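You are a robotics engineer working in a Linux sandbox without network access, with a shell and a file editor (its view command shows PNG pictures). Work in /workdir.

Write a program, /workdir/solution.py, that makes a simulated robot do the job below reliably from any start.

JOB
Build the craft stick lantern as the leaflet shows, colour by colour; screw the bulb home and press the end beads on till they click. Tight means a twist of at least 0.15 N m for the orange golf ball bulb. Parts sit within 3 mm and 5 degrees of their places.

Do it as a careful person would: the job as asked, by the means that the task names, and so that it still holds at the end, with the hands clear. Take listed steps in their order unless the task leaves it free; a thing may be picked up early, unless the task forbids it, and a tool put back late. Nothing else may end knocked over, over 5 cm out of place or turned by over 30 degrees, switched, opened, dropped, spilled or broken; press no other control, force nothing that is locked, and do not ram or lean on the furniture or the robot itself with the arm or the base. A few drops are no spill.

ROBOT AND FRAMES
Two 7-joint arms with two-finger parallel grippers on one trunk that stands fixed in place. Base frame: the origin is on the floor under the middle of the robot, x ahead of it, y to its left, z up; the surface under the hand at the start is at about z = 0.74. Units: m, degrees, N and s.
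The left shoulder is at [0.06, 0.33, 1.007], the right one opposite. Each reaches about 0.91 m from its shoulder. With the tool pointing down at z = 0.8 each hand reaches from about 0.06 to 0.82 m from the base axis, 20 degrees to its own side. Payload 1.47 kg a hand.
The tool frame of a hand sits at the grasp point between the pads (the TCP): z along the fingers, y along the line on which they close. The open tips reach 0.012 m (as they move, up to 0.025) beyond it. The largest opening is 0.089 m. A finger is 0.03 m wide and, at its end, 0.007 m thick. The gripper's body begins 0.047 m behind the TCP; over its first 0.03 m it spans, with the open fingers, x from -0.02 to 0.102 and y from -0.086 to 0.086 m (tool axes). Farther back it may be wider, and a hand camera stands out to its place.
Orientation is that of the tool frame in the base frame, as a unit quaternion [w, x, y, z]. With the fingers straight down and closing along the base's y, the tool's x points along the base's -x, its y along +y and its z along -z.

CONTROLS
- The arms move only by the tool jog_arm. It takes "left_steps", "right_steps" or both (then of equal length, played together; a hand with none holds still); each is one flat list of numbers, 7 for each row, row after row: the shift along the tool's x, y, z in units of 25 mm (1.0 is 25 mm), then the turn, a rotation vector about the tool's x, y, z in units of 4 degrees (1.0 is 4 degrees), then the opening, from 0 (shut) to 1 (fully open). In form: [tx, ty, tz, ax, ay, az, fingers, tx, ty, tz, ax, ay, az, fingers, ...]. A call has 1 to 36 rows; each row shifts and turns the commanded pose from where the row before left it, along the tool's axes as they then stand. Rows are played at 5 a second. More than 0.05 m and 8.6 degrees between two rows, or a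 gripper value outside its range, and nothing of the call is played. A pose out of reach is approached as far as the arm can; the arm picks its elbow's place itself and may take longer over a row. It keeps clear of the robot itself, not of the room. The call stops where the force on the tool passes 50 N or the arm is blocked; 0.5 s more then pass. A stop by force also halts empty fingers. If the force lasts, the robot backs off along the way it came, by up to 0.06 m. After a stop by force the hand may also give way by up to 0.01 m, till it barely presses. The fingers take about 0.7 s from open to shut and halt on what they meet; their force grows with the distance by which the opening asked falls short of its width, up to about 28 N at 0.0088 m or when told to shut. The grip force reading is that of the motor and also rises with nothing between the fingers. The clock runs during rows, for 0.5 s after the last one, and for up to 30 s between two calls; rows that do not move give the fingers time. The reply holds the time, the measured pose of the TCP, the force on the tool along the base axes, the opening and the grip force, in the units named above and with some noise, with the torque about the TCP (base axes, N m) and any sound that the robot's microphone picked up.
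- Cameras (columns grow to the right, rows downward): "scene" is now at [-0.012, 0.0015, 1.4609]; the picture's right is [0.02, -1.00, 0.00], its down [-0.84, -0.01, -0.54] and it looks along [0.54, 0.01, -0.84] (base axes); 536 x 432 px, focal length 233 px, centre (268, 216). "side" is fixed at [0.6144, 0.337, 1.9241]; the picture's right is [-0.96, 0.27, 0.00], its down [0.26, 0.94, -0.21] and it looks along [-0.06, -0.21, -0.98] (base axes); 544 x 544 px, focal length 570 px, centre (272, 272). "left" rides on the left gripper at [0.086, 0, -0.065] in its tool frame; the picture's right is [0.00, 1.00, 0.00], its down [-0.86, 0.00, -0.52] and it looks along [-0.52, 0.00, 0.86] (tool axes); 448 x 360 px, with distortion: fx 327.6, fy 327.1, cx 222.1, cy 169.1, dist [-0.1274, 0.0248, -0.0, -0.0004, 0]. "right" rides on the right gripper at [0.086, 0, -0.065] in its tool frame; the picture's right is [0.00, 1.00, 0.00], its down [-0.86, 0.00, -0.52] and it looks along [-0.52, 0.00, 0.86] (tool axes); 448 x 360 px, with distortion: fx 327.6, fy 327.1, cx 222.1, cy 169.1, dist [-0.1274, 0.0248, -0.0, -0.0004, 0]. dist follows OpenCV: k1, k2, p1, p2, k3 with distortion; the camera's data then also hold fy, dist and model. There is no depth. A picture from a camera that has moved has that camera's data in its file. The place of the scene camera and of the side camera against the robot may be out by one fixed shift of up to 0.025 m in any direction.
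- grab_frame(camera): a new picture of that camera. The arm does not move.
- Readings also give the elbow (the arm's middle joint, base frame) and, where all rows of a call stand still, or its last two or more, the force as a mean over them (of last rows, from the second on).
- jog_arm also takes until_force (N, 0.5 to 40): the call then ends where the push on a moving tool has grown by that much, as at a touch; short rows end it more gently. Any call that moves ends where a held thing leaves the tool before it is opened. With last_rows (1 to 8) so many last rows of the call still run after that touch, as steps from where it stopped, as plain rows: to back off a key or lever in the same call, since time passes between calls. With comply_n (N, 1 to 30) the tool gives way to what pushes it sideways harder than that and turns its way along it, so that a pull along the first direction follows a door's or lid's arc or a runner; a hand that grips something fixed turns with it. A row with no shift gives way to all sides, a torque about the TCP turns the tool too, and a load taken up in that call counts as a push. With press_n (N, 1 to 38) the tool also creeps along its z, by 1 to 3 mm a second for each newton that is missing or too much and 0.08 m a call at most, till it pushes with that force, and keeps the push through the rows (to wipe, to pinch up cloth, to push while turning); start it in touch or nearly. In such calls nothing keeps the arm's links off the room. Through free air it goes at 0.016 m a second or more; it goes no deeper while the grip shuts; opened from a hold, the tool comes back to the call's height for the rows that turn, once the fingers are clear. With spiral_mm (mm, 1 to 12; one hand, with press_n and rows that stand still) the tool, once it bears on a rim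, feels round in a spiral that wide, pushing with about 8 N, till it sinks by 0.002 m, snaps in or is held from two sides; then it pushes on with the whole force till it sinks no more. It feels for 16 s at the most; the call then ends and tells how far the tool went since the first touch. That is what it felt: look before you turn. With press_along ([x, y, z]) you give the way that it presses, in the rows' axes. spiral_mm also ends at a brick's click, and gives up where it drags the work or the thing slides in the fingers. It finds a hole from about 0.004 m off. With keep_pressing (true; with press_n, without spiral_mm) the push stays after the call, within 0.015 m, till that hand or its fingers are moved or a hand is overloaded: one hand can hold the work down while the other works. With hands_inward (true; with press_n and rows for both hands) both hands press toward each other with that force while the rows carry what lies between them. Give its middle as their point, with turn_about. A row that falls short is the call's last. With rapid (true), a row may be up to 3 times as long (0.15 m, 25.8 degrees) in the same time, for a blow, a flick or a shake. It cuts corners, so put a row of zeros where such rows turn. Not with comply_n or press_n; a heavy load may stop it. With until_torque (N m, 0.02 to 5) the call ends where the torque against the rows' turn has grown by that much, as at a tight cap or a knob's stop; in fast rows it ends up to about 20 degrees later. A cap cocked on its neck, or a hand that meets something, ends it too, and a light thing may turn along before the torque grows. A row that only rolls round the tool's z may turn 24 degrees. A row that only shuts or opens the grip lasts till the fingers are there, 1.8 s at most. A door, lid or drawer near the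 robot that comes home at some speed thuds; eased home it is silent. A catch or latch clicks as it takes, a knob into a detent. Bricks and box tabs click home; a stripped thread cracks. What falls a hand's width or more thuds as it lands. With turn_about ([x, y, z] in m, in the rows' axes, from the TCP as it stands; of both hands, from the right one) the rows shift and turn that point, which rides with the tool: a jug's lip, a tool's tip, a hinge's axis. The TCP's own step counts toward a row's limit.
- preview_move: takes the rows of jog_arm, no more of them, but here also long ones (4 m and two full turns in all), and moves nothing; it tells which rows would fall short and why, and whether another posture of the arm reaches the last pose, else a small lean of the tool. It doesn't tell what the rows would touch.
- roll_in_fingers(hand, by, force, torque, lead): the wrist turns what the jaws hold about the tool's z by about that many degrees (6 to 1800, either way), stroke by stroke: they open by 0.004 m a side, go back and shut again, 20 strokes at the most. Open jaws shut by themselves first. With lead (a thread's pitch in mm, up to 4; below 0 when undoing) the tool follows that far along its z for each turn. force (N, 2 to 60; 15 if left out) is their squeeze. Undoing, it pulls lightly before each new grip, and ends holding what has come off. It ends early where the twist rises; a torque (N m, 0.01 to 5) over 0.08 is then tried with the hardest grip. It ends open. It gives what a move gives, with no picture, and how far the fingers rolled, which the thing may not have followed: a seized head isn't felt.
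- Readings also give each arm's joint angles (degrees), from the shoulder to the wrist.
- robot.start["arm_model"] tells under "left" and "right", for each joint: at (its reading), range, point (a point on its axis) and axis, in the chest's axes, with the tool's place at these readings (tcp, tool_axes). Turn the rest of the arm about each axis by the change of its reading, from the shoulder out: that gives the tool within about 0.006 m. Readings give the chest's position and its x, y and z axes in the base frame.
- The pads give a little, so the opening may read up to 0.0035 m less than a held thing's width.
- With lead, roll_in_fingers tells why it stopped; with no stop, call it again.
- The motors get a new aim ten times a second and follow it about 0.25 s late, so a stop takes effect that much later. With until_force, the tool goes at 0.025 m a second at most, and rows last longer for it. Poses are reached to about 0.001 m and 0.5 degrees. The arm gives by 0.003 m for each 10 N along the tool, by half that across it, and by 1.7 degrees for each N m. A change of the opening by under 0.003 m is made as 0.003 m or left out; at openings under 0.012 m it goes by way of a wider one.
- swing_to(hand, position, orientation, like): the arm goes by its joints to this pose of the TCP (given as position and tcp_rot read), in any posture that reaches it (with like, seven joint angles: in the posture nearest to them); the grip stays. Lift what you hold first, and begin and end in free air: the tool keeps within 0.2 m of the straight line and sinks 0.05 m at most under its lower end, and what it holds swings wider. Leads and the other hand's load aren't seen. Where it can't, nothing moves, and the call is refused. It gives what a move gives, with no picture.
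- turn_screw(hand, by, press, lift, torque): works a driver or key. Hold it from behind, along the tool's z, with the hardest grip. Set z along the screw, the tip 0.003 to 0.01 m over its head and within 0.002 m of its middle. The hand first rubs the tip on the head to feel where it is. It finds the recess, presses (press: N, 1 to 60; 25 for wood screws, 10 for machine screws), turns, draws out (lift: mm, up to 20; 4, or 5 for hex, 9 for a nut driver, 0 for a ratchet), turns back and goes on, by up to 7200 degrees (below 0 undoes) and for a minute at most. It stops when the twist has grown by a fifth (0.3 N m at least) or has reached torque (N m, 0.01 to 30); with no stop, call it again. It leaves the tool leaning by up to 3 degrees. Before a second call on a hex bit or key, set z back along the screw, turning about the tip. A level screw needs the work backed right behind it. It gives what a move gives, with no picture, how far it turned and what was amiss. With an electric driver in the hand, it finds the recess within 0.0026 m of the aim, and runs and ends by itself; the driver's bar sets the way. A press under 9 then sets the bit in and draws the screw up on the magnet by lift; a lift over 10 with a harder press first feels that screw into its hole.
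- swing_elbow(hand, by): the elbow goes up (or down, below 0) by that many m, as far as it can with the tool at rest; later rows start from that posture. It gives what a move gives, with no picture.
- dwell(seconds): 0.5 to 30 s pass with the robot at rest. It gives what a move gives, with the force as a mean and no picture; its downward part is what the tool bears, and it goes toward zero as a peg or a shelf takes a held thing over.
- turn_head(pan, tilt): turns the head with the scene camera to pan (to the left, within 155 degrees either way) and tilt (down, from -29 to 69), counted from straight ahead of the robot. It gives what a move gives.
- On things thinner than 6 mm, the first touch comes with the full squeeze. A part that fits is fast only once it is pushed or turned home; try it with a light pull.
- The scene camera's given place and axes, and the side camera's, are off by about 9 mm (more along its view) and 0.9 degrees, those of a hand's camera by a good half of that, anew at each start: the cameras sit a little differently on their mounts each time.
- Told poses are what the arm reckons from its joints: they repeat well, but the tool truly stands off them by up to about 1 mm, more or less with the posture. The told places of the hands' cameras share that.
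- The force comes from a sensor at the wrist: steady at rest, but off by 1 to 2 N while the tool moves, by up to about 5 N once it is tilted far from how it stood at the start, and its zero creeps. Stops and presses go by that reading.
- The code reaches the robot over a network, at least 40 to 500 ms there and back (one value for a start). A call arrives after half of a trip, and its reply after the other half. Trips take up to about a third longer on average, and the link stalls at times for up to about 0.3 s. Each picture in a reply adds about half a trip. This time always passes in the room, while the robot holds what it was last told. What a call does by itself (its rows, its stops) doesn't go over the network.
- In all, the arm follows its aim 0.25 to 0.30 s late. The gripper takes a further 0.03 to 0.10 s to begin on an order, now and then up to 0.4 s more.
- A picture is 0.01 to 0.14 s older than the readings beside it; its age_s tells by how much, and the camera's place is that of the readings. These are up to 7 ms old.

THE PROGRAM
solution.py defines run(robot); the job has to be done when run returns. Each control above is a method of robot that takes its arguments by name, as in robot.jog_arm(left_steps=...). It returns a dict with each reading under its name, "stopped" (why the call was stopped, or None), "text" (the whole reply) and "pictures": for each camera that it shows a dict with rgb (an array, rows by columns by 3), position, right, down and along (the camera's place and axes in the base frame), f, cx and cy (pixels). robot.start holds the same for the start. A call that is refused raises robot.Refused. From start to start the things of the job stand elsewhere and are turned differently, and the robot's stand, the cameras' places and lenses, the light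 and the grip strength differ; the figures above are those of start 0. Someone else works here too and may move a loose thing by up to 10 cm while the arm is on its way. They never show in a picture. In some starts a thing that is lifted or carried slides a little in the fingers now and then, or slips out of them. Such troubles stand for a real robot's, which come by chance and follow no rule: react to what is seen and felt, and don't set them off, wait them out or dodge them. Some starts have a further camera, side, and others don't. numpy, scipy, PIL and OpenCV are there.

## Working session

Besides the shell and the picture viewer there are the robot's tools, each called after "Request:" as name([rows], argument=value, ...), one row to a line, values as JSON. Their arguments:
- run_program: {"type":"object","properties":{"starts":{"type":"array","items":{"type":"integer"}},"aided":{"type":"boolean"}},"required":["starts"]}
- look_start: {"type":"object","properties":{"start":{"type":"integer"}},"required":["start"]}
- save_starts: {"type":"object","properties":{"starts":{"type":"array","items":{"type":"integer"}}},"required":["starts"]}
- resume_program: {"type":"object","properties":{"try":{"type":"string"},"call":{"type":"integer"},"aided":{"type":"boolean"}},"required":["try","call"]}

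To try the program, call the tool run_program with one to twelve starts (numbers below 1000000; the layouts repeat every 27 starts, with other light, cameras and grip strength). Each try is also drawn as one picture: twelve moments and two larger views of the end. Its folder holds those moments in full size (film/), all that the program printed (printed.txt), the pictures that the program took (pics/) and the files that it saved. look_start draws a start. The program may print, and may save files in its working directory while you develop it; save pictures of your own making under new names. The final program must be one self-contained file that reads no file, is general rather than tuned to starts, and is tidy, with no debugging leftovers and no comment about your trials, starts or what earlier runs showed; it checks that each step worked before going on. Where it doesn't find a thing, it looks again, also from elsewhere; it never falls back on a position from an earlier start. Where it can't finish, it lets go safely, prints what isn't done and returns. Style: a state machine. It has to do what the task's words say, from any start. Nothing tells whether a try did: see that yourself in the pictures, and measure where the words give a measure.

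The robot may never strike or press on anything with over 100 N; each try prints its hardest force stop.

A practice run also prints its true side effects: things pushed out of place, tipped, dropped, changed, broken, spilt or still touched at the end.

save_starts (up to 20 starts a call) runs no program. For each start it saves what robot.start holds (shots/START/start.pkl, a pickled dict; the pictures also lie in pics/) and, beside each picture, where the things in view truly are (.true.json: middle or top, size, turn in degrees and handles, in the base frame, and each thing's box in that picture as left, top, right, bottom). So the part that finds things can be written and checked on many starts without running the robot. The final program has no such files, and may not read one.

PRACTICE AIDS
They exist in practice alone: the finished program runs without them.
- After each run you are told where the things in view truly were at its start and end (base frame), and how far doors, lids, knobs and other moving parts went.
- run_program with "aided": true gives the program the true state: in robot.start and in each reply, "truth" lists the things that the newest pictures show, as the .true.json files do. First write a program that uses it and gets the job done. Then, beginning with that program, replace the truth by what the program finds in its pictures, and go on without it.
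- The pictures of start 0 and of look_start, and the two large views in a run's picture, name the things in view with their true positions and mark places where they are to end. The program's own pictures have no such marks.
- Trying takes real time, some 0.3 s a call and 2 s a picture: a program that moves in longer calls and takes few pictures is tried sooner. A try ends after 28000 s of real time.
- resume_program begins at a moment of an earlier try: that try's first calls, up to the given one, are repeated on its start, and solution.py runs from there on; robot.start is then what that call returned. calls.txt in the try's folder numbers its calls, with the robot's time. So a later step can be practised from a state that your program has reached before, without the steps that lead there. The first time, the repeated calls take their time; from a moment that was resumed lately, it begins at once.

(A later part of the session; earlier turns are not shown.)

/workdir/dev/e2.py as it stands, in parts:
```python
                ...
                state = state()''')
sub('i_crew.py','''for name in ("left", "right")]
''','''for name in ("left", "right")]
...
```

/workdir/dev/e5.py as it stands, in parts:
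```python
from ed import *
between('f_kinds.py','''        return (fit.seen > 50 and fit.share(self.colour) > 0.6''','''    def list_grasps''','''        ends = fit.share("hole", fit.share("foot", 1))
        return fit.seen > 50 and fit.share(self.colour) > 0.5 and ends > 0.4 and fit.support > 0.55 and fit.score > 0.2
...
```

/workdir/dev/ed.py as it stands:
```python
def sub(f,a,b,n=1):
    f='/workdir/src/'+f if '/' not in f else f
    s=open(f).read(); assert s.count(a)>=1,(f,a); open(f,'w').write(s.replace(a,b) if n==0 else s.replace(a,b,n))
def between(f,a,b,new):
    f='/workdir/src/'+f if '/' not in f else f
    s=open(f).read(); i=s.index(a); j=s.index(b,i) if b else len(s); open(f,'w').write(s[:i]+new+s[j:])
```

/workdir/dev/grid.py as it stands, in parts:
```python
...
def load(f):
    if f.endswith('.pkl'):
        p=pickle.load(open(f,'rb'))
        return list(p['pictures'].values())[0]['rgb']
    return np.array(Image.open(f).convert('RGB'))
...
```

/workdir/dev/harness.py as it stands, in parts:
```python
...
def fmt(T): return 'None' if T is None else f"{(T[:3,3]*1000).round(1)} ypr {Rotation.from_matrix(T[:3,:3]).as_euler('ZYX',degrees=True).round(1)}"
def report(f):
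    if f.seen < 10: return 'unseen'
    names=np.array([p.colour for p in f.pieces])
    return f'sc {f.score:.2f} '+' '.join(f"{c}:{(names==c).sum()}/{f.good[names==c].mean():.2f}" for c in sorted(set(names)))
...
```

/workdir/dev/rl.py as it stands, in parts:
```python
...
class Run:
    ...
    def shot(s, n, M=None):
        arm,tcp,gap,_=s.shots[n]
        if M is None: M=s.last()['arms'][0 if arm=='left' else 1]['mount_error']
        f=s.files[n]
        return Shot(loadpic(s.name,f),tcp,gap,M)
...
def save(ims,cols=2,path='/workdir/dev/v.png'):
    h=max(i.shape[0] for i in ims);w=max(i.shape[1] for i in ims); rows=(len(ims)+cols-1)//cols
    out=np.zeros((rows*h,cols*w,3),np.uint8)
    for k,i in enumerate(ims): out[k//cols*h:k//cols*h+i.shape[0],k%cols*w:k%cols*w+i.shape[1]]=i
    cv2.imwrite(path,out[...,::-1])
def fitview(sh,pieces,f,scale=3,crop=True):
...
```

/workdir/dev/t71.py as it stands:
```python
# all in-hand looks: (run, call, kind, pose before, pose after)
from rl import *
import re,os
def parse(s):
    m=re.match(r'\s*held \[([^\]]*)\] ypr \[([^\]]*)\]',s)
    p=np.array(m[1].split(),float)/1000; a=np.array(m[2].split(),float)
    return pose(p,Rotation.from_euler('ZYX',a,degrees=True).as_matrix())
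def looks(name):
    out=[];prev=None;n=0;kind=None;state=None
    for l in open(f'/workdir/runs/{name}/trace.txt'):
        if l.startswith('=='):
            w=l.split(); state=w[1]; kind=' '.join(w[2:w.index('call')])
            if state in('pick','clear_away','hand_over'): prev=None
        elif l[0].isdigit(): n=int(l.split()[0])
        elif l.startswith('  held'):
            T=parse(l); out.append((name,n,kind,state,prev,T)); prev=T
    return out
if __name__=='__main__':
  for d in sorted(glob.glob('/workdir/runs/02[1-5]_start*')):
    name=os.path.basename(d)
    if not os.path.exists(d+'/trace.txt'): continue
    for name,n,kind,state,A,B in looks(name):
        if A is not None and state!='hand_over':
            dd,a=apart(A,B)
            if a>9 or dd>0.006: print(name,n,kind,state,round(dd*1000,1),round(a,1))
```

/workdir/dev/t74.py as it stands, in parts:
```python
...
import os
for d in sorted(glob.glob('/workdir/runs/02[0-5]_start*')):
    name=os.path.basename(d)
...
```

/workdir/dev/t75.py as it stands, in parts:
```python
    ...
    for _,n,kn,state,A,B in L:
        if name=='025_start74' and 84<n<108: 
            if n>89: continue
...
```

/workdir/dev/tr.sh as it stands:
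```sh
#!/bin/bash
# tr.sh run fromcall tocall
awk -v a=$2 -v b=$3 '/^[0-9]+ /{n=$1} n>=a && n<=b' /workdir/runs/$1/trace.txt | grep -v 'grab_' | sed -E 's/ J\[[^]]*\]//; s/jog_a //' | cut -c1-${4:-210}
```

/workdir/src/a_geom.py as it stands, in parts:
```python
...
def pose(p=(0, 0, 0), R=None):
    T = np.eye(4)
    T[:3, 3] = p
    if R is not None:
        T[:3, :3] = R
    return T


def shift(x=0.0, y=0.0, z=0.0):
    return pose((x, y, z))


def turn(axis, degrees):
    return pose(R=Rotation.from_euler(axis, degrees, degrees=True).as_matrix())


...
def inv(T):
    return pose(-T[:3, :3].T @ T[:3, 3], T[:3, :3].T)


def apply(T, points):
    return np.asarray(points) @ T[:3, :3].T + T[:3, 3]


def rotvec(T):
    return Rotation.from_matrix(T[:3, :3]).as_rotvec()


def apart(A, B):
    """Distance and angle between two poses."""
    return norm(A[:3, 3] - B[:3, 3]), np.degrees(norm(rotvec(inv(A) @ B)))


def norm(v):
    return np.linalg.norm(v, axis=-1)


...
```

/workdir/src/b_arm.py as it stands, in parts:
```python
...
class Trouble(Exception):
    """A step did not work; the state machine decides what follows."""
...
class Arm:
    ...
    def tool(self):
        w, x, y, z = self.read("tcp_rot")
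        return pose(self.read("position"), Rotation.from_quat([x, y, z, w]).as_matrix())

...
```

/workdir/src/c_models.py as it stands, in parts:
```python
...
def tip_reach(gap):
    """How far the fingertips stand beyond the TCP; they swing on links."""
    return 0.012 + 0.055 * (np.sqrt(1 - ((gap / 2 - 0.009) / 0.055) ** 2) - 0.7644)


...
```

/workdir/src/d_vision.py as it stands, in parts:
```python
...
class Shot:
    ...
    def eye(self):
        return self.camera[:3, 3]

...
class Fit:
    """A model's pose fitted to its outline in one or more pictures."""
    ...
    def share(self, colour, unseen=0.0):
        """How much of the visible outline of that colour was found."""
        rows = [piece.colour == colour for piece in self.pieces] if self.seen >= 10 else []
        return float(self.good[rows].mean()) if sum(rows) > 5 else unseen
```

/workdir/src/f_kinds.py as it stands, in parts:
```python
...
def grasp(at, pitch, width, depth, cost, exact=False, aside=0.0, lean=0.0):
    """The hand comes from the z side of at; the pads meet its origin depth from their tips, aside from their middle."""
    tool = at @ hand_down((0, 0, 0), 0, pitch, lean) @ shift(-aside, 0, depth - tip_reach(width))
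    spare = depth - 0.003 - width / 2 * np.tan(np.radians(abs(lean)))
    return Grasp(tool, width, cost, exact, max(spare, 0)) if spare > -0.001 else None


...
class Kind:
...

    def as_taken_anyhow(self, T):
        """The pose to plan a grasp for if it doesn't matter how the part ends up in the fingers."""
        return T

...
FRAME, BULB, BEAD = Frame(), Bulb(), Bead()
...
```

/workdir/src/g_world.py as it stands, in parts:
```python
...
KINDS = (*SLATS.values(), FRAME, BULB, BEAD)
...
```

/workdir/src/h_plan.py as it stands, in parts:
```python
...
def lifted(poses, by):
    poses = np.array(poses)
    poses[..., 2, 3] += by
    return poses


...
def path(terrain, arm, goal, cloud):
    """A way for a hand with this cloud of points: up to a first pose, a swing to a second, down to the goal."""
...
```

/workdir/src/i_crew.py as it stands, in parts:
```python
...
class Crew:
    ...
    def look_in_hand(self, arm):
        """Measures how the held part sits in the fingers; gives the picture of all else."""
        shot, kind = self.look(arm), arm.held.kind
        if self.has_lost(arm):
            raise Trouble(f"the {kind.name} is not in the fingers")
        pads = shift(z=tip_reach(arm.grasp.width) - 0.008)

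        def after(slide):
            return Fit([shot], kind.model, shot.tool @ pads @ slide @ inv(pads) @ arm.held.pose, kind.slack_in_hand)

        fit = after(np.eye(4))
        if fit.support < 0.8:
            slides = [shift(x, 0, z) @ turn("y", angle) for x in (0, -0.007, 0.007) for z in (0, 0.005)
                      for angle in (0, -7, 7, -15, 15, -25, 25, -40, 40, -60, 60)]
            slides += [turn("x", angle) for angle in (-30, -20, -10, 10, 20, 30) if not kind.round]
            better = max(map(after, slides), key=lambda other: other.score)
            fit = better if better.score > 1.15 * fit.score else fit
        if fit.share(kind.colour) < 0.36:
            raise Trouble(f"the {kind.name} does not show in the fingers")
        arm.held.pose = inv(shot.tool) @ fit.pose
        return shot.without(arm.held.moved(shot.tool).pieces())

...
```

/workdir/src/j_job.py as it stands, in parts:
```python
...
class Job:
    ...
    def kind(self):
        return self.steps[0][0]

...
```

```bash
cd /workdir/dev; cat > t76.py <<'E'
import pickle,numpy as np
for which in ('bulb','slat'):
    res=pickle.load(open(f'inhand_{which}.pkl','rb'))
    def ev(label,pick):
        out=[]
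        for pert in (False,True):
            e=np.array([F[pick(F),3] for n,c,p,s,F in res if (p!=0)==pert]); out.append(f'{(e>5).sum()}/{len(e)} (>15: {(e>15).sum()})')
        print(which,label,'unperturbed bad',out[0],'perturbed bad',out[1])
    def mk(c,ratio,sup,base=False):
        def pick(F):
            if F[0,2]>=sup: return 0
            m=F[:,0] if base else (F[:,0]-c)*F[:,1]
            k=m.argmax()
            return k if m[k]>ratio*m[0] else 0
        return pick
    ev('now',mk(0,1.15,0.8,True))
    for c in (0,0.1,0.2,0.3):
        for ratio in (1.05,1.15,1.3):
            for sup in (0.8,0.9): ev(f'c{c} r{ratio} s{sup}',mk(c,ratio,sup))
    print(np.percentile([s for n,c,p,s,F in res if p==0],(0,5,25,50)))
E
python t76.py
```

```text
bulb now unperturbed bad 2/77 (>15: 2) perturbed bad 19/77 (>15: 16)
bulb c0 r1.05 s0.8 unperturbed bad 4/77 (>15: 2) perturbed bad 19/77 (>15: 13)
bulb c0 r1.05 s0.9 unperturbed bad 9/77 (>15: 6) perturbed bad 18/77 (>15: 12)
bulb c0 r1.15 s0.8 unperturbed bad 3/77 (>15: 1) perturbed bad 21/77 (>15: 15)
bulb c0 r1.15 s0.9 unperturbed bad 4/77 (>15: 2) perturbed bad 20/77 (>15: 14)
bulb c0 r1.3 s0.8 unperturbed bad 0/77 (>15: 0) perturbed bad 27/77 (>15: 18)
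bulb c0 r1.3 s0.9 unperturbed bad 0/77 (>15: 0) perturbed bad 26/77 (>15: 17)
bulb c0.1 r1.05 s0.8 unperturbed bad 3/77 (>15: 1) perturbed bad 13/77 (>15: 7)
bulb c0.1 r1.05 s0.9 unperturbed bad 8/77 (>15: 5) perturbed bad 12/77 (>15: 6)
bulb c0.1 r1.15 s0.8 unperturbed bad 2/77 (>15: 0) perturbed bad 13/77 (>15: 7)
bulb c0.1 r1.15 s0.9 unperturbed bad 3/77 (>15: 1) perturbed bad 12/77 (>15: 6)
bulb c0.1 r1.3 s0.8 unperturbed bad 1/77 (>15: 0) perturbed bad 16/77 (>15: 11)
bulb c0.1 r1.3 s0.9 unperturbed bad 2/77 (>15: 1) perturbed bad 16/77 (>15: 11)
bulb c0.2 r1.05 s0.8 unperturbed bad 5/77 (>15: 2) perturbed bad 14/77 (>15: 9)
bulb c0.2 r1.05 s0.9 unperturbed bad 9/77 (>15: 6) perturbed bad 13/77 (>15: 8)
bulb c0.2 r1.15 s0.8 unperturbed bad 4/77 (>15: 2) perturbed bad 14/77 (>15: 9)
bulb c0.2 r1.15 s0.9 unperturbed bad 5/77 (>15: 3) perturbed bad 14/77 (>15: 9)
bulb c0.2 r1.3 s0.8 unperturbed bad 3/77 (>15: 1) perturbed bad 14/77 (>15: 10)
bulb c0.2 r1.3 s0.9 unperturbed bad 4/77 (>15: 2) perturbed bad 14/77 (>15: 10)
bulb c0.3 r1.05 s0.8 unperturbed bad 9/77 (>15: 7) perturbed bad 16/77 (>15: 14)
bulb c0.3 r1.05 s0.9 unperturbed bad 13/77 (>15: 9) perturbed bad 16/77 (>15: 13)
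bulb c0.3 r1.15 s0.8 unperturbed bad 9/77 (>15: 7) perturbed bad 16/77 (>15: 14)
bulb c0.3 r1.15 s0.9 unperturbed bad 12/77 (>15: 8) perturbed bad 16/77 (>15: 14)
bulb c0.3 r1.3 s0.8 unperturbed bad 9/77 (>15: 7) perturbed bad 16/77 (>15: 14)
bulb c0.3 r1.3 s0.9 unperturbed bad 12/77 (>15: 8) perturbed bad 16/77 (>15: 14)
[0.62307692 0.63774878 0.71323529 0.78832117]
slat now unperturbed bad 0/68 (>15: 0) perturbed bad 0/68 (>15: 0)
slat c0 r1.05 s0.8 unperturbed bad 0/68 (>15: 0) perturbed bad 0/68 (>15: 0)
slat c0 r1.05 s0.9 unperturbed bad 0/68 (>15: 0) perturbed bad 0/68 (>15: 0)
slat c0 r1.15 s0.8 unperturbed bad 0/68 (>15: 0) perturbed bad 0/68 (>15: 0)
slat c0 r1.15 s0.9 unperturbed bad 0/68 (>15: 0) perturbed bad 0/68 (>15: 0)
slat c0 r1.3 s0.8 unperturbed bad 0/68 (>15: 0) perturbed bad 0/68 (>15: 0)
slat c0 r1.3 s0.9 unperturbed bad 0/68 (>15: 0) perturbed bad 0/68 (>15: 0)
slat c0.1 r1.05 s0.8 unperturbed bad 0/68 (>15: 0) perturbed bad 0/68 (>15: 0)
slat c0.1 r1.05 s0.9 unperturbed bad 0/68 (>15: 0) perturbed bad 0/68 (>15: 0)
slat c0.1 r1.15 s0.8 unperturbed bad 0/68 (>15: 0) perturbed bad 0/68 (>15: 0)
slat c0.1 r1.15 s0.9 unperturbed bad 0/68 (>15: 0) perturbed bad 0/68 (>15: 0)
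slat c0.1 r1.3 s0.8 unperturbed bad 0/68 (>15: 0) perturbed bad 0/68 (>15: 0)
slat c0.1 r1.3 s0.9 unperturbed bad 0/68 (>15: 0) perturbed bad 0/68 (>15: 0)
slat c0.2 r1.05 s0.8 unperturbed bad 0/68 (>15: 0) perturbed bad 0/68 (>15: 0)
slat c0.2 r1.05 s0.9 unperturbed bad 0/68 (>15: 0) perturbed bad 0/68 (>15: 0)
slat c0.2 r1.15 s0.8 unperturbed bad 0/68 (>15: 0) perturbed bad 0/68 (>15: 0)
slat c0.2 r1.15 s0.9 unperturbed bad 0/68 (>15: 0) perturbed bad 0/68 (>15: 0)
slat c0.2 r1.3 s0.8 unperturbed bad 0/68 (>15: 0) perturbed bad 0/68 (>15: 0)
slat c0.2 r1.3 s0.9 unperturbed bad 0/68 (>15: 0) perturbed bad 0/68 (>15: 0)
slat c0.3 r1.05 s0.8 unperturbed bad 0/68 (>15: 0) perturbed bad 0/68 (>15: 0)
slat c0.3 r1.05 s0.9 unperturbed bad 0/68 (>15: 0) perturbed bad 0/68 (>15: 0)
slat c0.3 r1.15 s0.8 unperturbed bad 0/68 (>15: 0) perturbed bad 0/68 (>15: 0)
slat c0.3 r1.15 s0.9 unperturbed bad 0/68 (>15: 0) perturbed bad 0/68 (>15: 0)
slat c0.3 r1.3 s0.8 unperturbed bad 0/68 (>15: 0) perturbed bad 0/68 (>15: 0)
slat c0.3 r1.3 s0.9 unperturbed bad 0/68 (>15: 0) perturbed bad 0/68 (>15: 0)
[0.75739645 0.83318023 0.92245518 0.95506232]
```

```bash
cd /workdir/dev; cat > t77.py <<'E'
from t71 import *
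ims=[]
for name in ('025_start74','025_start56','025_start70','025_start54','025_start66','025_start59','025_start78','025_start61'):
    r=Run(name); L=[x for x in looks(name) if 'bulb' in x[2]]
    for _,n,kn,state,A,B in (L[0],L[2]):
        sh=r.shot(n); f=Fit([sh],BULB.model,sh.tool@B,BULB.slack_in_hand)
        im=fitview(sh,BULB.model,f,2)[:420,:400].copy(); cv2.putText(im,f'{name[-2:]} {n} {f.support:.2f}',(4,18),0,0.6,(255,255,255),2); ims.append(im); print(name,n,report(f),fmt(B))
save(ims,4)
E
python t77.py
```

```text
025_start74 74 metal:35/0.91/+0.13 orange:93/0.78/+0.01 [-0.9 -0.5 57.3] ypr [  -0.1   -1.3 -178.9]
025_start74 81 metal:35/0.94/+0.11 orange:92/0.71/-0.05 [-1.4 -0.4 57.3] ypr [  -0.1   -1.8 -179.2]
025_start56 71 orange:95/0.82/+0.03 [-60.4   0.3  35.8] ypr [  -0.4  -72.3 -179.9]
025_start56 108 metal:49/0.86/+0.20 orange:103/0.84/+0.00 [23.5  0.6 61. ] ypr [  0.   26.5 179.6]
025_start70 76 metal:41/0.95/+0.26 orange:102/0.92/+0.02 [ 4.  -0.2 67.3] ypr [  -0.1   17.8 -179.6]
025_start70 83 metal:42/0.76/+0.15 orange:102/0.78/-0.10 [ 3.6 -0.5 68.3] ypr [  -0.3   18.5 -179.4]
025_start54 102 metal:7/1.00/+0.56 orange:95/0.73/-0.00 [-61.7  -0.   11. ] ypr [179.8 -80.6  -0.2]
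025_start54 137 black:2/1.00/-0.94 metal:55/0.78/+0.29 orange:100/0.92/-0.02 [32.9  1.  53.8] ypr [  0.3  40.4 179.8]
025_start66 99 metal:14/0.93/+0.65 orange:100/0.71/+0.02 [-47.    0.3  -3. ] ypr [-179.8  -70.7   -0.1]
025_start66 132 metal:44/0.82/-0.01 orange:97/0.88/-0.02 [17.1  0.5 65.1] ypr [   0.2   18.4 -179.7]
025_start59 73 orange:86/0.90/-0.01 [-58.1   1.   -5.8] ypr [180.  -60.7  -0.6]
025_start59 107 metal:46/0.96/+0.32 orange:101/0.71/+0.08 [17.2  0.5 63.6] ypr [ -0.1  18.1 179.7]
025_start78 72 metal:38/0.89/+0.20 orange:98/0.68/+0.03 [-0.2 -0.1 57.4] ypr [  -0.2   -1.  -179.9]
025_start78 79 metal:38/0.82/+0.08 orange:97/0.71/-0.03 [-0.4 -0.  56.7] ypr [ -0.1  -1.8 179.9]
025_start61 72 metal:42/0.86/+0.08 orange:96/0.88/+0.01 [16.1 -2.1 65.3] ypr [   0.2   18.2 -179. ]
025_start61 79 metal:43/0.84/-0.03 orange:94/0.68/+0.06 [15.7 -1.7 65.8] ypr [   0.2   18.4 -179.7]
```

View /workdir/dev/v.png

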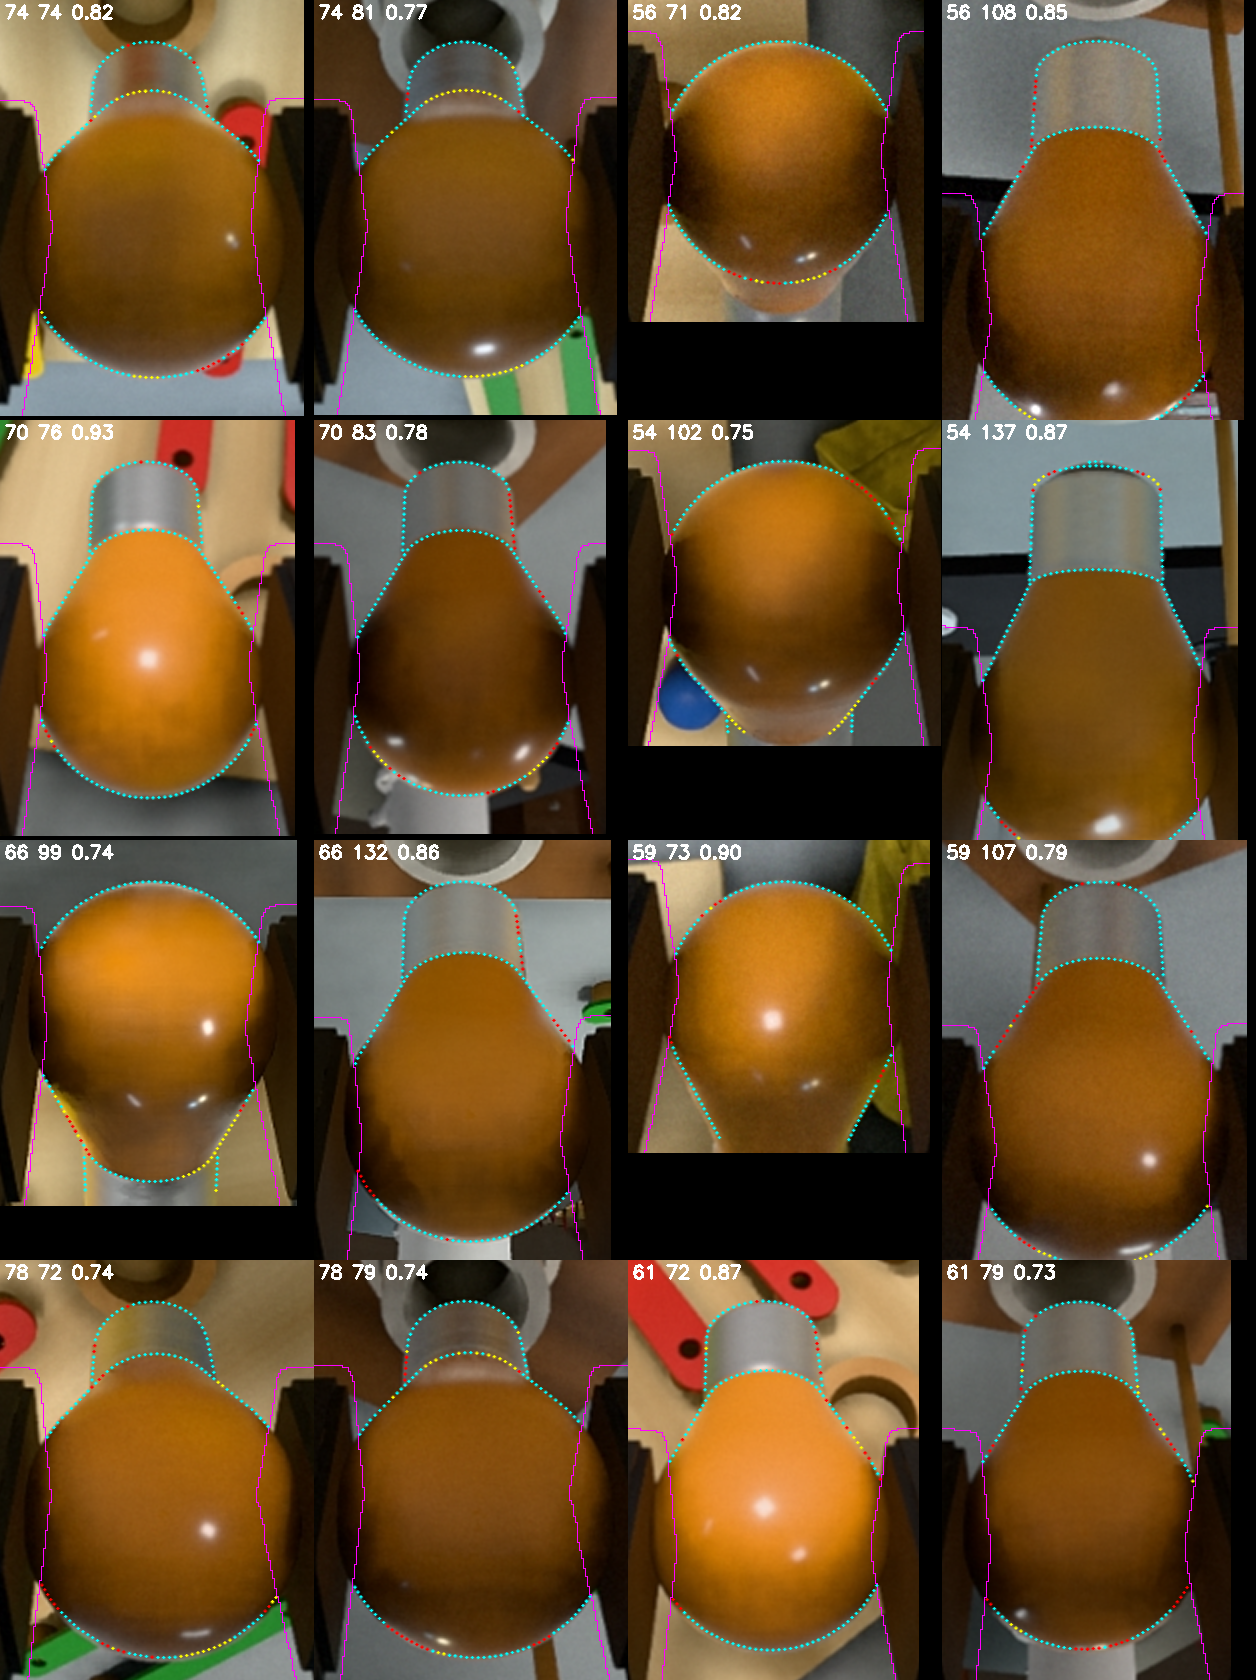

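```bash
cd /workdir/dev; cat > t76.py <<'E'
import pickle,numpy as np
S=[(0,0,0)]+[(x,z,a) for x,z in ((0,0),(-0.007,0),(0.007,0),(0,0.005)) for a in (0,-7,7,-15,15,-25,25,-40,40,-60,60)]
S=np.array(S)
for which in ('bulb','slat'):
    res=pickle.load(open(f'inhand_{which}.pkl','rb'))
    res=[x for x in res if not (x[0]=='025_start56' and x[1]==71)]
    def ev(label,pick):
        out=[]
        for pert in (False,True):
            e=np.array([F[pick(F),3] for n,c,p,s,F in res if (p!=0)==pert]); out.append(f'{(e>5).sum()}/{len(e)} (>15: {(e>15).sum()})')
        print(which,label,'unperturbed bad',out[0],'perturbed bad',out[1])
    def mk(c,ratio,sup,pa,lim):
        def pick(F):
            if F[0,2]>=sup: return 0
            m=(F[:,0]-c)*F[:,1]/(1+np.abs(S[:,2])/pa)*(np.abs(S[:,2])<=lim)
            k=m.argmax()
            return k if m[k]>ratio*m[0] else 0
        return pick
    for c in (0.1,0.15):
        for ratio in (1.05,1.15):
            for pa in (100,200,1e9):
                for lim in (40,60): 
                    if which=='bulb' or (pa==200 and lim==40): ev(f'c{c} r{ratio} pa{pa} lim{lim}',mk(c,ratio,0.8,pa,lim))
res=pickle.load(open(f'inhand_bulb.pkl','rb'))
for n,c,p,s,F in res:
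    m=(F[:,0]-0.1)*F[:,1]/(1+np.abs(S[:,2])/200); k=m.argmax()
    if F[0,2]<0.8 and m[k]>1.1*m[0]: pass
    else: k=0
    if F[k,3]>5: j=F[:,3].argmin(); print(n,c,round(p),'first',F[0].round(2),'chosen',S[k],F[k].round(2),'true',F[j].round(2))
E
python t76.py
```

```text
bulb c0.1 r1.05 pa100 lim40 unperturbed bad 2/76 (>15: 0) perturbed bad 13/76 (>15: 9)
bulb c0.1 r1.05 pa100 lim60 unperturbed bad 2/76 (>15: 0) perturbed bad 13/76 (>15: 9)
bulb c0.1 r1.05 pa200 lim40 unperturbed bad 2/76 (>15: 0) perturbed bad 12/76 (>15: 6)
bulb c0.1 r1.05 pa200 lim60 unperturbed bad 2/76 (>15: 0) perturbed bad 12/76 (>15: 6)
bulb c0.1 r1.05 pa1000000000.0 lim40 unperturbed bad 2/76 (>15: 0) perturbed bad 11/76 (>15: 6)
bulb c0.1 r1.05 pa1000000000.0 lim60 unperturbed bad 3/76 (>15: 1) perturbed bad 12/76 (>15: 7)
bulb c0.1 r1.15 pa100 lim40 unperturbed bad 2/76 (>15: 0) perturbed bad 16/76 (>15: 12)
bulb c0.1 r1.15 pa100 lim60 unperturbed bad 2/76 (>15: 0) perturbed bad 16/76 (>15: 12)
bulb c0.1 r1.15 pa200 lim40 unperturbed bad 2/76 (>15: 0) perturbed bad 14/76 (>15: 8)
bulb c0.1 r1.15 pa200 lim60 unperturbed bad 2/76 (>15: 0) perturbed bad 14/76 (>15: 8)
bulb c0.1 r1.15 pa1000000000.0 lim40 unperturbed bad 2/76 (>15: 0) perturbed bad 11/76 (>15: 6)
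bulb c0.1 r1.15 pa1000000000.0 lim60 unperturbed bad 2/76 (>15: 0) perturbed bad 12/76 (>15: 7)
bulb c0.15 r1.05 pa100 lim40 unperturbed bad 2/76 (>15: 0) perturbed bad 14/76 (>15: 10)
bulb c0.15 r1.05 pa100 lim60 unperturbed bad 2/76 (>15: 0) perturbed bad 14/76 (>15: 10)
bulb c0.15 r1.05 pa200 lim40 unperturbed bad 2/76 (>15: 0) perturbed bad 12/76 (>15: 7)
bulb c0.15 r1.05 pa200 lim60 unperturbed bad 2/76 (>15: 0) perturbed bad 12/76 (>15: 7)
bulb c0.15 r1.05 pa1000000000.0 lim40 unperturbed bad 3/76 (>15: 0) perturbed bad 11/76 (>15: 6)
bulb c0.15 r1.05 pa1000000000.0 lim60 unperturbed bad 4/76 (>15: 1) perturbed bad 12/76 (>15: 7)
bulb c0.15 r1.15 pa100 lim40 unperturbed bad 2/76 (>15: 0) perturbed bad 14/76 (>15: 10)
bulb c0.15 r1.15 pa100 lim60 unperturbed bad 2/76 (>15: 0) perturbed bad 14/76 (>15: 10)
bulb c0.15 r1.15 pa200 lim40 unperturbed bad 2/76 (>15: 0) perturbed bad 14/76 (>15: 9)
bulb c0.15 r1.15 pa200 lim60 unperturbed bad 2/76 (>15: 0) perturbed bad 14/76 (>15: 9)
bulb c0.15 r1.15 pa1000000000.0 lim40 unperturbed bad 2/76 (>15: 0) perturbed bad 11/76 (>15: 6)
bulb c0.15 r1.15 pa1000000000.0 lim60 unperturbed bad 2/76 (>15: 0) perturbed bad 12/76 (>15: 7)
slat c0.1 r1.05 pa200 lim40 unperturbed bad 0/68 (>15: 0) perturbed bad 0/68 (>15: 0)
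slat c0.1 r1.15 pa200 lim40 unperturbed bad 0/68 (>15: 0) perturbed bad 0/68 (>15: 0)
slat c0.15 r1.05 pa200 lim40 unperturbed bad 0/68 (>15: 0) perturbed bad 0/68 (>15: 0)
slat c0.15 r1.15 pa200 lim40 unperturbed bad 0/68 (>15: 0) perturbed bad 0/68 (>15: 0)
024_start40 73 -19 first [ 0.33 97.    0.81 18.73] chosen [0. 0. 0.] [ 0.33 97.    0.81 18.73] true [ 0.33 97.    0.74  1.56]
024_start40 79 23 first [  0.38 114.     0.85  19.67] chosen [0. 0. 0.] [  0.38 114.     0.85  19.67] true [ 0.11 99.    0.21  1.06]
024_start40 82 -28 first [ 0.42 97.    0.87 28.16] chosen [0. 0. 0.] [ 0.42 97.    0.87 28.16] true [ 0.17 99.    0.33  1.19]
024_start40 86 -23 first [ 0.42 97.    0.88 22.41] chosen [0. 0. 0.] [ 0.42 97.    0.88 22.41] true [ 0.42 98.    0.88  1.96]
024_start41 77 -16 first [ 0.36 58.    0.97 15.55] chosen [0. 0. 0.] [ 0.36 58.    0.97 15.55] true [3.2e-01 9.3e+01 7.5e-01 3.0e-02]
024_start41 80 -12 first [ 0.35 74.    0.93 12.51] chosen [0. 0. 0.] [ 0.35 74.    0.93 12.51] true [ 0.32 93.    0.84  0.25]
024_start41 84 -19 first [ 0.36 59.    0.83 18.23] chosen [0. 0. 0.] [ 0.36 59.    0.83 18.23] true [ 0.15 94.    0.37  1.15]
024_start42 82 -34 first [ 0.21 87.    0.53 33.22] chosen [ 0.  0. 40.] [  0.22 131.     0.55   6.38] true [  0.17 118.     0.42   2.2 ]
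024_start44 84 -34 first [ 0.25 64.    0.61 33.58] chosen [ 0.  0. 40.] [  0.25 117.     0.54   8.95] true [  0.14 121.     0.38   1.68]
025_start56 71 -26 first [  0.33 113.     0.73  25.54] chosen [0.0e+00 5.0e-03 1.5e+01] [  0.36 122.     0.77   8.64] true [ 0.19 94.    0.44  0.96]
025_start59 73 32 first [  0.27 110.     0.59  31.91] chosen [  0.   0. -25.] [ 0.39 85.    0.87  6.63] true [ 0.4  85.    0.89  4.92]
025_start66 99 21 first [  0.33 119.     0.65  21.56] chosen [0. 0. 0.] [  0.33 119.     0.65  21.56] true [  0.38 114.     0.74   0.62]
025_start73 85 0 first [  0.24 102.     0.65   0.5 ] chosen [0. 0. 7.] [  0.27 108.     0.62   8.71] true [  0.24 102.     0.65   0.5 ]
025_start73 85 -17 first [ 0.19 79.    0.44 19.32] chosen [ 0.  0. 25.] [  0.26 109.     0.65   9.53] true [  0.23 100.     0.62   0.44]
025_start78 83 0 first [  0.23 133.     0.64   0.83] chosen [0. 0. 7.] [  0.26 142.     0.65   8.13] true [  0.23 133.     0.64   0.83]
025_start78 83 -11 first [  0.23 124.     0.74   8.96] chosen [-7.0e-03  0.0e+00  2.5e+01] [  0.25 142.     0.65   9.05] true [1.00e-01 1.35e+02 2.70e-01 7.60e-01]
```

```bash
cd /workdir/dev; cat > t78.py <<'E'
# bead in-hand: local fit only, chained from the planned pose, for several slacks
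from t71 import *
out=[]
for d in sorted(glob.glob('/workdir/runs/02[45]_start*')):
    name=os.path.basename(d)
    if not os.path.exists(d+'/snaps.pkl'): continue
    r=Run(name); L=[x for x in looks(name) if 'bead' in x[2]]
    for _,n,kn,state,A,B in L:
        sh=r.shot(n)
        if A is None:
            nxt=[s for s in r.snaps if s[0]>=n][0][2]; a=[a for a in nxt['arms'] if a['held']]
            if not a: continue
            P=inv(a[0]['grasp'][0]); P=P if abs(P[2,2]-B[2,2])<0.8 else B
            # the part as seen before closing
            cur=[pose(apply(B,BEAD.anchor)-apply(P,BEAD.anchor))@P if norm(apply(B,BEAD.anchor)-apply(P,BEAD.anchor))<0.004 else P]*2; k=0
        row=[]
        for i,sl in enumerate(((0.0005,0.001,0.0005,1,2,1),(0.0005,0.001,0.0005,0.3,0.2,1))):
            f=Fit([sh],BEAD.model,sh.tool@cur[i],sl); new=inv(sh.tool)@f.pose
            row+=[f.share('blue'),*((new-cur[i])[:3,3]*1000),apart(new,cur[i])[1]]; cur[i]=new
        out.append((name,n,k,*row)); k+=1
pickle.dump(out,open('bead_inhand.pkl','wb'))
A=np.array([x[2:] for x in out])
print(len(A),'share pct',np.percentile(A[:,1],(0,1,5,25,50)),np.percentile(A[:,6],(0,1,5,25,50)))
for k in range(5):
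    m=A[:,0]==k; print(k,m.sum(),'std',A[m,2:6].std(0).round(2),A[m,7:11].std(0).round(2))
for x in out:
    if x[8]<0.5: print(x[:3],np.round(x[3:],2))
E
python t78.py
```

```text
311 share pct [0.4333 0.4667 0.5625 0.8983 0.9655] [0.4333 0.4667 0.5393 0.8596 0.9643]
0 74 std [0.08 0.07 0.09 0.22] [0.07 0.07 0.09 0.  ]
1 68 std [0.16 0.11 0.15 0.31] [0.18 0.11 0.16 0.  ]
2 68 std [0.18 0.1  0.16 0.33] [0.2  0.12 0.18 0.  ]
3 67 std [0.14 0.1  0.14 0.18] [0.15 0.09 0.14 0.  ]
4 23 std [0.12 0.09 0.09 0.17] [0.11 0.09 0.09 0.  ]
('024_start41', 672, 2) [ 0.47 -0.07 -0.07 -0.13  0.14  0.47 -0.07 -0.08 -0.14  0.  ]
('024_start41', 865, 0) [ 0.47  0.   -0.02 -0.04  0.06  0.43 -0.01 -0.03 -0.05  0.  ]
('024_start41', 869, 1) [ 0.47 -0.08 -0.09 -0.13  0.15  0.47 -0.08 -0.07 -0.12  0.  ]
('024_start41', 872, 2) [ 0.43  0.03 -0.1   0.01  0.05  0.43  0.03 -0.11  0.    0.  ]
('024_start41', 876, 3) [ 0.47 -0.    0.07 -0.04  0.06  0.47 -0.01  0.09 -0.04  0.  ]
('024_start44', 751, 1) [ 0.46 -0.53 -0.25 -0.49  0.9   0.49 -0.58 -0.27 -0.53  0.01]
('024_start44', 770, 5) [ 0.46 -0.43 -0.16 -0.56  0.57  0.46 -0.44 -0.17 -0.58  0.01]
('025_start78', 640, 4) [ 0.5  -0.13  0.04 -0.16  0.04  0.47 -0.11  0.03 -0.14  0.  ]
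```

```bash
cd /workdir/dev; cat > e1.py <<'E'
from ed import *
between('i_crew.py','        pads = shift(z=tip_reach','        arm.held.pose = inv(shot.tool)','''        pads = pose(arm.held.middle) if kind.round else shift(z=tip_reach(arm.grasp.width) - 0.008)

        def after(slide):
            """How likely it is that the part slid so, and its fit."""
            fit = Fit([shot], kind.model, shot.tool @ pads @ slide @ inv(pads) @ arm.held.pose, kind.slack_in_hand)
            return (fit.score - 0.1) * fit.seen / (1 + np.degrees(norm(rotvec(slide))) / 200), fit

        evidence, fit = after(np.eye(4))
        if fit.support < 0.8:
            fit = max([(1.15 * evidence, fit), *map(after, kind.slides())], key=lambda pair: pair[0])[1]
        if fit.share(kind.colour) < 0.33:
            raise Trouble(f"the {kind.name} does not show in the fingers")
''')
sub('f_kinds.py','''    def as_taken_anyhow(self, T):
        """The pose to plan''','''    def slides(self):
        """The ways in which it may have moved between the pads, in the tool's axes."""
        rolls = [] if self.round else [turn("x", angle) for angle in (-30, -20, -10, 10, 20, 30)]
        return rolls + [shift(x, 0, z) @ turn("y", angle) for x in (0, -0.007, 0.007) for z in (0, 0.005)
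                        for angle in (0, -7, 7, -15, 15, -25, 25, -40, 40)]

    def as_taken_anyhow(self, T):
        """The pose to plan''')
sub('f_kinds.py','''    def as_taken_anyhow(self, T):
        return pose(apply''','''    def slides(self):
        """Its outline is much the same however it is turned, and it drops before it has slid far."""
        return []

    def as_taken_anyhow(self, T):
        return pose(apply''')
E
cat ed.py; python e1.py; sed -n 76,102p ../src/i_crew.py; ./tr.sh 025_start74 770 880 170 | grep -v "right=1 t=\|left_=1 t=\|swing"
```

```text
def sub(f,a,b,n=1):
    f='/workdir/src/'+f if '/' not in f else f
    s=open(f).read(); assert s.count(a)>=1,(f,a); open(f,'w').write(s.replace(a,b) if n==0 else s.replace(a,b,n))
def between(f,a,b,new):
    f='/workdir/src/'+f if '/' not in f else f
    s=open(f).read(); i=s.index(a); j=s.index(b,i) if b else len(s); open(f,'w').write(s[:i]+new+s[j:])
    def has_lost(arm):
        return arm.gap < arm.grasp.width / 2 - 0.002

    def look_in_hand(self, arm):
        """Measures how the held part sits in the fingers; gives the picture of all else."""
        shot, kind = self.look(arm), arm.held.kind
        if self.has_lost(arm):
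            raise Trouble(f"the {kind.name} is not in the fingers")
        pads = pose(arm.held.middle) if kind.round else shift(z=tip_reach(arm.grasp.width) - 0.008)

        def after(slide):
            """How likely it is that the part slid so, and its fit."""
            fit = Fit([shot], kind.model, shot.tool @ pads @ slide @ inv(pads) @ arm.held.pose, kind.slack_in_hand)
            return (fit.score - 0.1) * fit.seen / (1 + np.degrees(norm(rotvec(slide))) / 200), fit

        evidence, fit = after(np.eye(4))
        if fit.support < 0.8:
            fit = max([(1.15 * evidence, fit), *map(after, kind.slides())], key=lambda pair: pair[0])[1]
        if fit.share(kind.colour) < 0.33:
            raise Trouble(f"the {kind.name} does not show in the fingers")
        arm.held.pose = inv(shot.tool) @ fit.pose
        return shot.without(arm.held.moved(shot.tool).pieces())

    def let_go(self, arm, opening):
        arm.grip(opening)
        arm.held = None
  part [ 785.  -161.3  758. ] ypr [ -0.  -0. 180.] axis [ 0. -0. -1.]
== pick bead call 771 t 1291.1 tries 0
  pickplan [ 0.785 -0.161  0.749] 13.3 right False [ 0.87 -0.   -0.5 ]
773 right=2 t=1320.0 r p[0.7707, -0.1609, 0.8168] z[ 0.87  0.   -0.5 ] F[-0.3, -1.2, 0.0] T[0.09, -0.04, 0.15] g 0.0699
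778 right=8 until=4 t=1325.7 r p[0.7706, -0.1615, 0.7667] z[ 0.87  0.   -0.5 ] F[-0.1, -1.0, 0.0] T[0.07, -0.03, 0.13] g 0.0307
782 right=5 t=1329.9 r p[0.7699, -0.1611, 0.8172] z[ 0.87  0.   -0.5 ] F[-0.3, -1.1, -0.1] T[0.08, -0.05, 0.14] g 0.0188
  held [ 0.1  0.2 17.1] ypr [-179.6   59.6    0.3] world [ 785.  -161.3  808.6] ypr [-179.9    0.3 -180. ] rel [-158.7 -350.1   68.3] ypr [ 113.     0.3 -180. ]
== route bead call 784 t 1330.8 tries 0
  choice 10.7 [ 603.3 -156.7  778.8] ypr [ -29.9   30.4 -179.8]
== set_down bead call 784 t 1330.8 tries 0
785 right=25 t=1337.6 r p[0.604, -0.1563, 0.82] z[-0.43  0.25 -0.87] F[-0.4, -0.2, -0.3] T[0.04, -0.04, -0.05] g 0.0188
786 right=10 until=3 t=1340.2 r p[0.6033, -0.1565, 0.7792] z[-0.43  0.25 -0.87] F[-0.3, -0.1, 0.2] T[0.01, -0.06, -0.04] g 0.0188
788 right=5 t=1343.1 r p[0.6027, -0.1565, 0.8287] z[-0.43  0.25 -0.86] F[-0.6, -0.1, -0.3] T[0.02, -0.05, -0.05] g 0.0284
== inspect bead call 788 t 1343.1 tries 1
  part [ 595.8 -152.5  757.2] ypr [150.  90.   0.] axis [-0.87  0.5   0.  ]
== choose bead call 792 t 1348.1 tries 1.5
== inspect bead call 792 t 1348.1 tries 1.5
  part [ 570.  -148.5  765.4] ypr [  -0.    0. -180.] axis [-0.  0. -1.]
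== pick bead call 801 t 1360.1 tries 1.5
  pickplan [ 0.57  -0.148  0.756] 13.6 right False [ 0.75  0.43 -0.5 ]
807 right=8 until=4 t=1373.5 r p[0.5594, -0.1545, 0.7768] z[ 0.75  0.43 -0.5 ] F[-0.3, -1.1, 0.2] T[0.07, 0.0, 0.1] g 0.0307
811 right=5 t=1377.6 r p[0.5594, -0.1539, 0.8272] z[ 0.75  0.43 -0.5 ] F[-0.6, -0.7, -0.3] T[0.06, -0.08, 0.02] g 0.0188
  held [-2.3  0.1 16.6] ypr [180.   59.9  -0.1] world [ 571.1 -147.5  816.8] ypr [-150.     0.2 -180. ] rel [-229.4 -147.8   76.6] ypr [ 143.     0.2 -180. ]
== route bead call 813 t 1378.5 tries 1.5
  choice 10.7 [ 604.8 -157.6  778.4] ypr [-30.   30.1 180. ]
== set_down bead call 813 t 1378.5 tries 1.5
814 right=33 t=1386.8 r p[0.6049, -0.1578, 0.819] z[-0.44  0.25 -0.86] F[-0.6, -0.1, -0.2] T[0.02, -0.06, -0.05] g 0.0188
815 right=10 until=3 t=1389.5 r p[0.6042, -0.1577, 0.7782] z[-0.44  0.25 -0.86] F[-0.3, 0.1, -0.3] T[-0.01, -0.02, -0.03] g 0.0188
817 right=5 t=1392.4 r p[0.6046, -0.1575, 0.8279] z[-0.43  0.25 -0.86] F[0.0, -0.1, -0.4] T[0.03, 0.03, -0.04] g 0.0287
== inspect bead call 817 t 1392.4 tries 2.5
  part [ 595.8 -152.5  757.2] ypr [150.  90.   0.] axis [-0.87  0.5   0.  ]
== choose bead call 821 t 1397.2 tries 3.0
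== inspect bead call 821 t 1397.2 tries 3.0
  part [ 556.1 -118.1  756.9] ypr [-51.7  89.7  -2.4] axis [ 0.65 -0.76  0.01]
== pick bead call 831 t 1411.7 tries 3.0
  pickplan [ 0.562 -0.125  0.757] 10.2 right False [ 0. -0. -1.]
838 right=8 until=4 t=1430.0 r p[0.5614, -0.1242, 0.7776] z[ 0.   -0.01 -1.  ] F[0.1, -0.7, -0.6] T[0.1, -0.01, -0.01] g 0.0307
842 right=5 t=1434.1 r p[0.5609, -0.1242, 0.8277] z[ 0.   -0.01 -1.  ] F[0.1, -0.3, -0.6] T[0.04, 0.0, -0.02] g 0.0188
  held [ 8.5  0.3 20.8] ypr [-10.   89.1 169.2] world [ 555.9 -117.8  806.9] ypr [128.5 -88.7   1.6] rel [-208.1 -122.3   66.7] ypr [ 61.6 -88.7   1.5]
== route bead call 844 t 1435.0 tries 3.0
  choice 8.8 [ 588.2 -148.   777.9] ypr [ -29.2   -0.9 -179.8]
== set_down bead call 844 t 1435.0 tries 3.0
845 right=31 t=1442.9 r p[0.5888, -0.1484, 0.8189] z[ 0.01 -0.01 -1.  ] F[0.0, -0.4, -0.6] T[0.06, -0.02, -0.02] g 0.0188
846 right=10 until=3 t=1445.8 r p[0.5881, -0.148, 0.779] z[ 0.02 -0.01 -1.  ] F[-0.1, -0.6, -0.6] T[0.09, -0.03, -0.01] g 0.0188
848 right=5 t=1448.6 r p[0.5884, -0.1477, 0.8289] z[ 0.02 -0.01 -1.  ] F[-0.1, -0.6, -0.5] T[0.08, -0.03, -0.01] g 0.0287
== inspect bead call 848 t 1448.6 tries 4.0
  part [ 596.1 -150.   757.2] ypr [-159.    90.    52.3] axis [-0.85  0.52  0.  ]
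== pick bead call 858 t 1460.6 tries 4.0
  pickplan [ 0.588 -0.145  0.757] 2.7 left True [ 0.74 -0.45 -0.5 ]
866 left_=8 until=4 t=1474.0 l p[0.5765, -0.1387, 0.774] z[ 0.74 -0.45 -0.5 ] F[2.0, -0.4, -1.7] T[-0.11, 0.0, -0.17] g 0.0307
870 left_=5 t=1478.0 l p[0.5764, -0.1386, 0.8243] z[ 0.74 -0.45 -0.5 ] F[1.9, -0.4, -1.5] T[-0.1, 0.01, -0.17] g 0.0183
  held [-3.7  0.  27.7] ypr [   0.    29.2 -179.2] world [ 595.5 -150.   807. ] ypr [-28.5 -89.1  -1.7] rel [-222.2 -171.2   66.8] ypr [-95.9 -89.   -1.3]
== route bead call 872 t 1478.9 tries 4.0
  choice 0.1 [613.3 166.7 900.3] ypr [ 51.6  29.2 179. ]
== mount bead call 872 t 1478.9 tries 4.0
873 left_=36 t=1487.8 l p[0.5347, 0.1343, 0.9576] z[-0.29 -0.39 -0.87] F[2.1, 1.0, 0.3] T[-0.13, 0.26, -0.11] g 0.0183
  held [-3.8 -0.2 27.2] ypr [  -0.    27.6 -179.2] world [524.6 121.2 935.7] ypr [52.3  1.5 -0. ] rel [ -0.3  -0.  195.6] ypr [-14.7   1.5  -0. ]
  base [525.1 121.  740.4] ypr [67.3 -0.  -0. ] sc 0.33 blue:117/0.68 china:5/1.00 cream:557/0.82 foot:101/0.78 green:120/0.87 hole:11/0.73 orange:53/0.62 post:4/0.75 red
876 left_=5 t=1490.8 l p[0.614, 0.1656, 0.9217] z[-0.28 -0.38 -0.88] F[2.4, 1.0, 0.4] T[-0.13, 0.29, -0.12] g 0.0183
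  held [-3.7 -0.1 27.1] ypr [  -0.    26.2 -179.2] world [604.1 152.8 899.2] ypr [52.2  1.4  0.2] rel [ 60.  -60.7 158.8] ypr [-15.1   1.5   0.2]
  base [525.4 121.1 740.5] ypr [66.9 -0.  -0.1] sc 0.32 blue:138/0.55 brown:141/0.45 china:9/1.00 cream:820/0.64 foot:429/0.72 green:369/0.72 hole:31/0.65 orange:93/0.82 
879 left_=3 t=1494.7 l p[0.6135, 0.1651, 0.9133] z[-0.26 -0.36 -0.9 ] F[2.1, 0.6, 0.3] T[-0.09, 0.27, -0.11] g 0.0183
880 left_=7 until=5 t=1496.8 l p[0.6131, 0.1647, 0.9006] z[-0.26 -0.36 -0.9 ] F[1.9, 1.0, 1.5] T[-0.12, 0.31, -0.12] g 0.0183
```

```bash
cd /workdir/dev; cat > t79.py <<'E'
from rl import *
import os
for d in sorted(glob.glob('/workdir/runs/02[0-5]_start*')):
    name=os.path.basename(d)
    if not os.path.exists(d+'/snaps.pkl'): continue
    S=pickle.load(open(d+'/snaps.pkl','rb'))['snaps']
    for i,(n,s,dd) in enumerate(S[:-1]):
        if s=='set_down':
            a=[a for a in dd['arms'] if a['held']][0]; K={x.name:x for x in KINDS}[a['held'][0]]
            if not K.round: continue
            e=S[i+1][2]; b=e['arms'][[x['held'] is not None for x in dd['arms']].index(True)]
            tool=lifted(b['aim'],-0.05); T=tool@a['held'][1]; goal=e['part'][1]
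            nxt=[x for x in S[i+1:] if x[1] in('pick','search','stop')]
            if not nxt: continue
            m,st,f=nxt[0]; P=f['part'][1]
            print(name,n,K.name,'drop',round((apply(T,K.anchor)-apply(goal,K.anchor))[2]*1000,1),'axis z at release',T[2,2].round(2),'goal',goal[2,2].round(2),'->',st,'moved',round(norm((apply(P,K.anchor)-apply(goal,K.anchor))[:2])*1000),'axis z',P[2,2].round(2))
E
python t79.py
```

```text
020_start0 75 bulb drop 2.1 axis z at release 0.26 goal 0.26 -> pick moved 4 axis z 0.19
020_start12 100 bulb drop 3.3 axis z at release 0.26 goal 0.26 -> pick moved 5 axis z 0.21
020_start2 111 bulb drop 6.7 axis z at release 0.26 goal 0.26 -> pick moved 6 axis z 0.2
020_start23 877 bead drop 3.4 axis z at release -0.26 goal 0.0 -> pick moved 4 axis z 0.0
020_start26 740 bead drop 1.9 axis z at release -0.26 goal 0.0 -> pick moved 5 axis z 0.0
020_start26 823 bead drop 0.0 axis z at release 0.0 goal 0.0 -> pick moved 1 axis z -0.0
020_start5 77 bulb drop 2.3 axis z at release 0.26 goal 0.26 -> pick moved 1 axis z 0.19
020_start5 173 bulb drop 1.9 axis z at release 0.26 goal 0.26 -> pick moved 1 axis z 0.2
021_start0 75 bulb drop 1.9 axis z at release 0.26 goal 0.26 -> pick moved 7 axis z 0.21
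021_start5 74 bulb drop 0.7 axis z at release 0.26 goal 0.26 -> pick moved 0 axis z 0.21
023_start17 127 bead drop 0.0 axis z at release 0.0 goal 0.0 -> pick moved 2 axis z 0.0
023_start17 187 bead drop 0.0 axis z at release 0.0 goal 0.0 -> pick moved 0 axis z 0.0
023_start20 74 bead drop 4.7 axis z at release -0.26 goal 0.0 -> pick moved 6 axis z 0.0
023_start20 141 bead drop 0.0 axis z at release 0.0 goal 0.0 -> pick moved 1 axis z 0.0
023_start20 234 bead drop 0.0 axis z at release 0.0 goal 0.0 -> pick moved 1 axis z 0.0
024_start41 834 bead drop 1.4 axis z at release 1.0 goal 1.0 -> pick moved 1 axis z 1.0
025_start54 102 bulb drop 3.4 axis z at release 0.26 goal 0.26 -> pick moved 8 axis z 0.21
025_start56 71 bulb drop 0.0 axis z at release 0.26 goal 0.26 -> pick moved 19 axis z 0.22
025_start59 73 bulb drop 1.8 axis z at release 0.26 goal 0.26 -> pick moved 8 axis z 0.19
025_start66 99 bulb drop 2.7 axis z at release 0.26 goal 0.26 -> pick moved 1 axis z 0.21
025_start66 816 bead drop 0.0 axis z at release 0.0 goal 0.0 -> pick moved 1 axis z 0.0
025_start74 784 bead drop 6.7 axis z at release 0.0 goal 0.0 -> pick moved 18 axis z -1.0
025_start74 813 bead drop 8.0 axis z at release 0.0 goal 0.0 -> pick moved 35 axis z 0.01
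025_start74 844 bead drop 0.0 axis z at release 0.0 goal 0.0 -> pick moved 3 axis z 0.0
025_start75 781 bead drop 8.0 axis z at release 0.26 goal 0.0 -> pick moved 16 axis z 1.0
```

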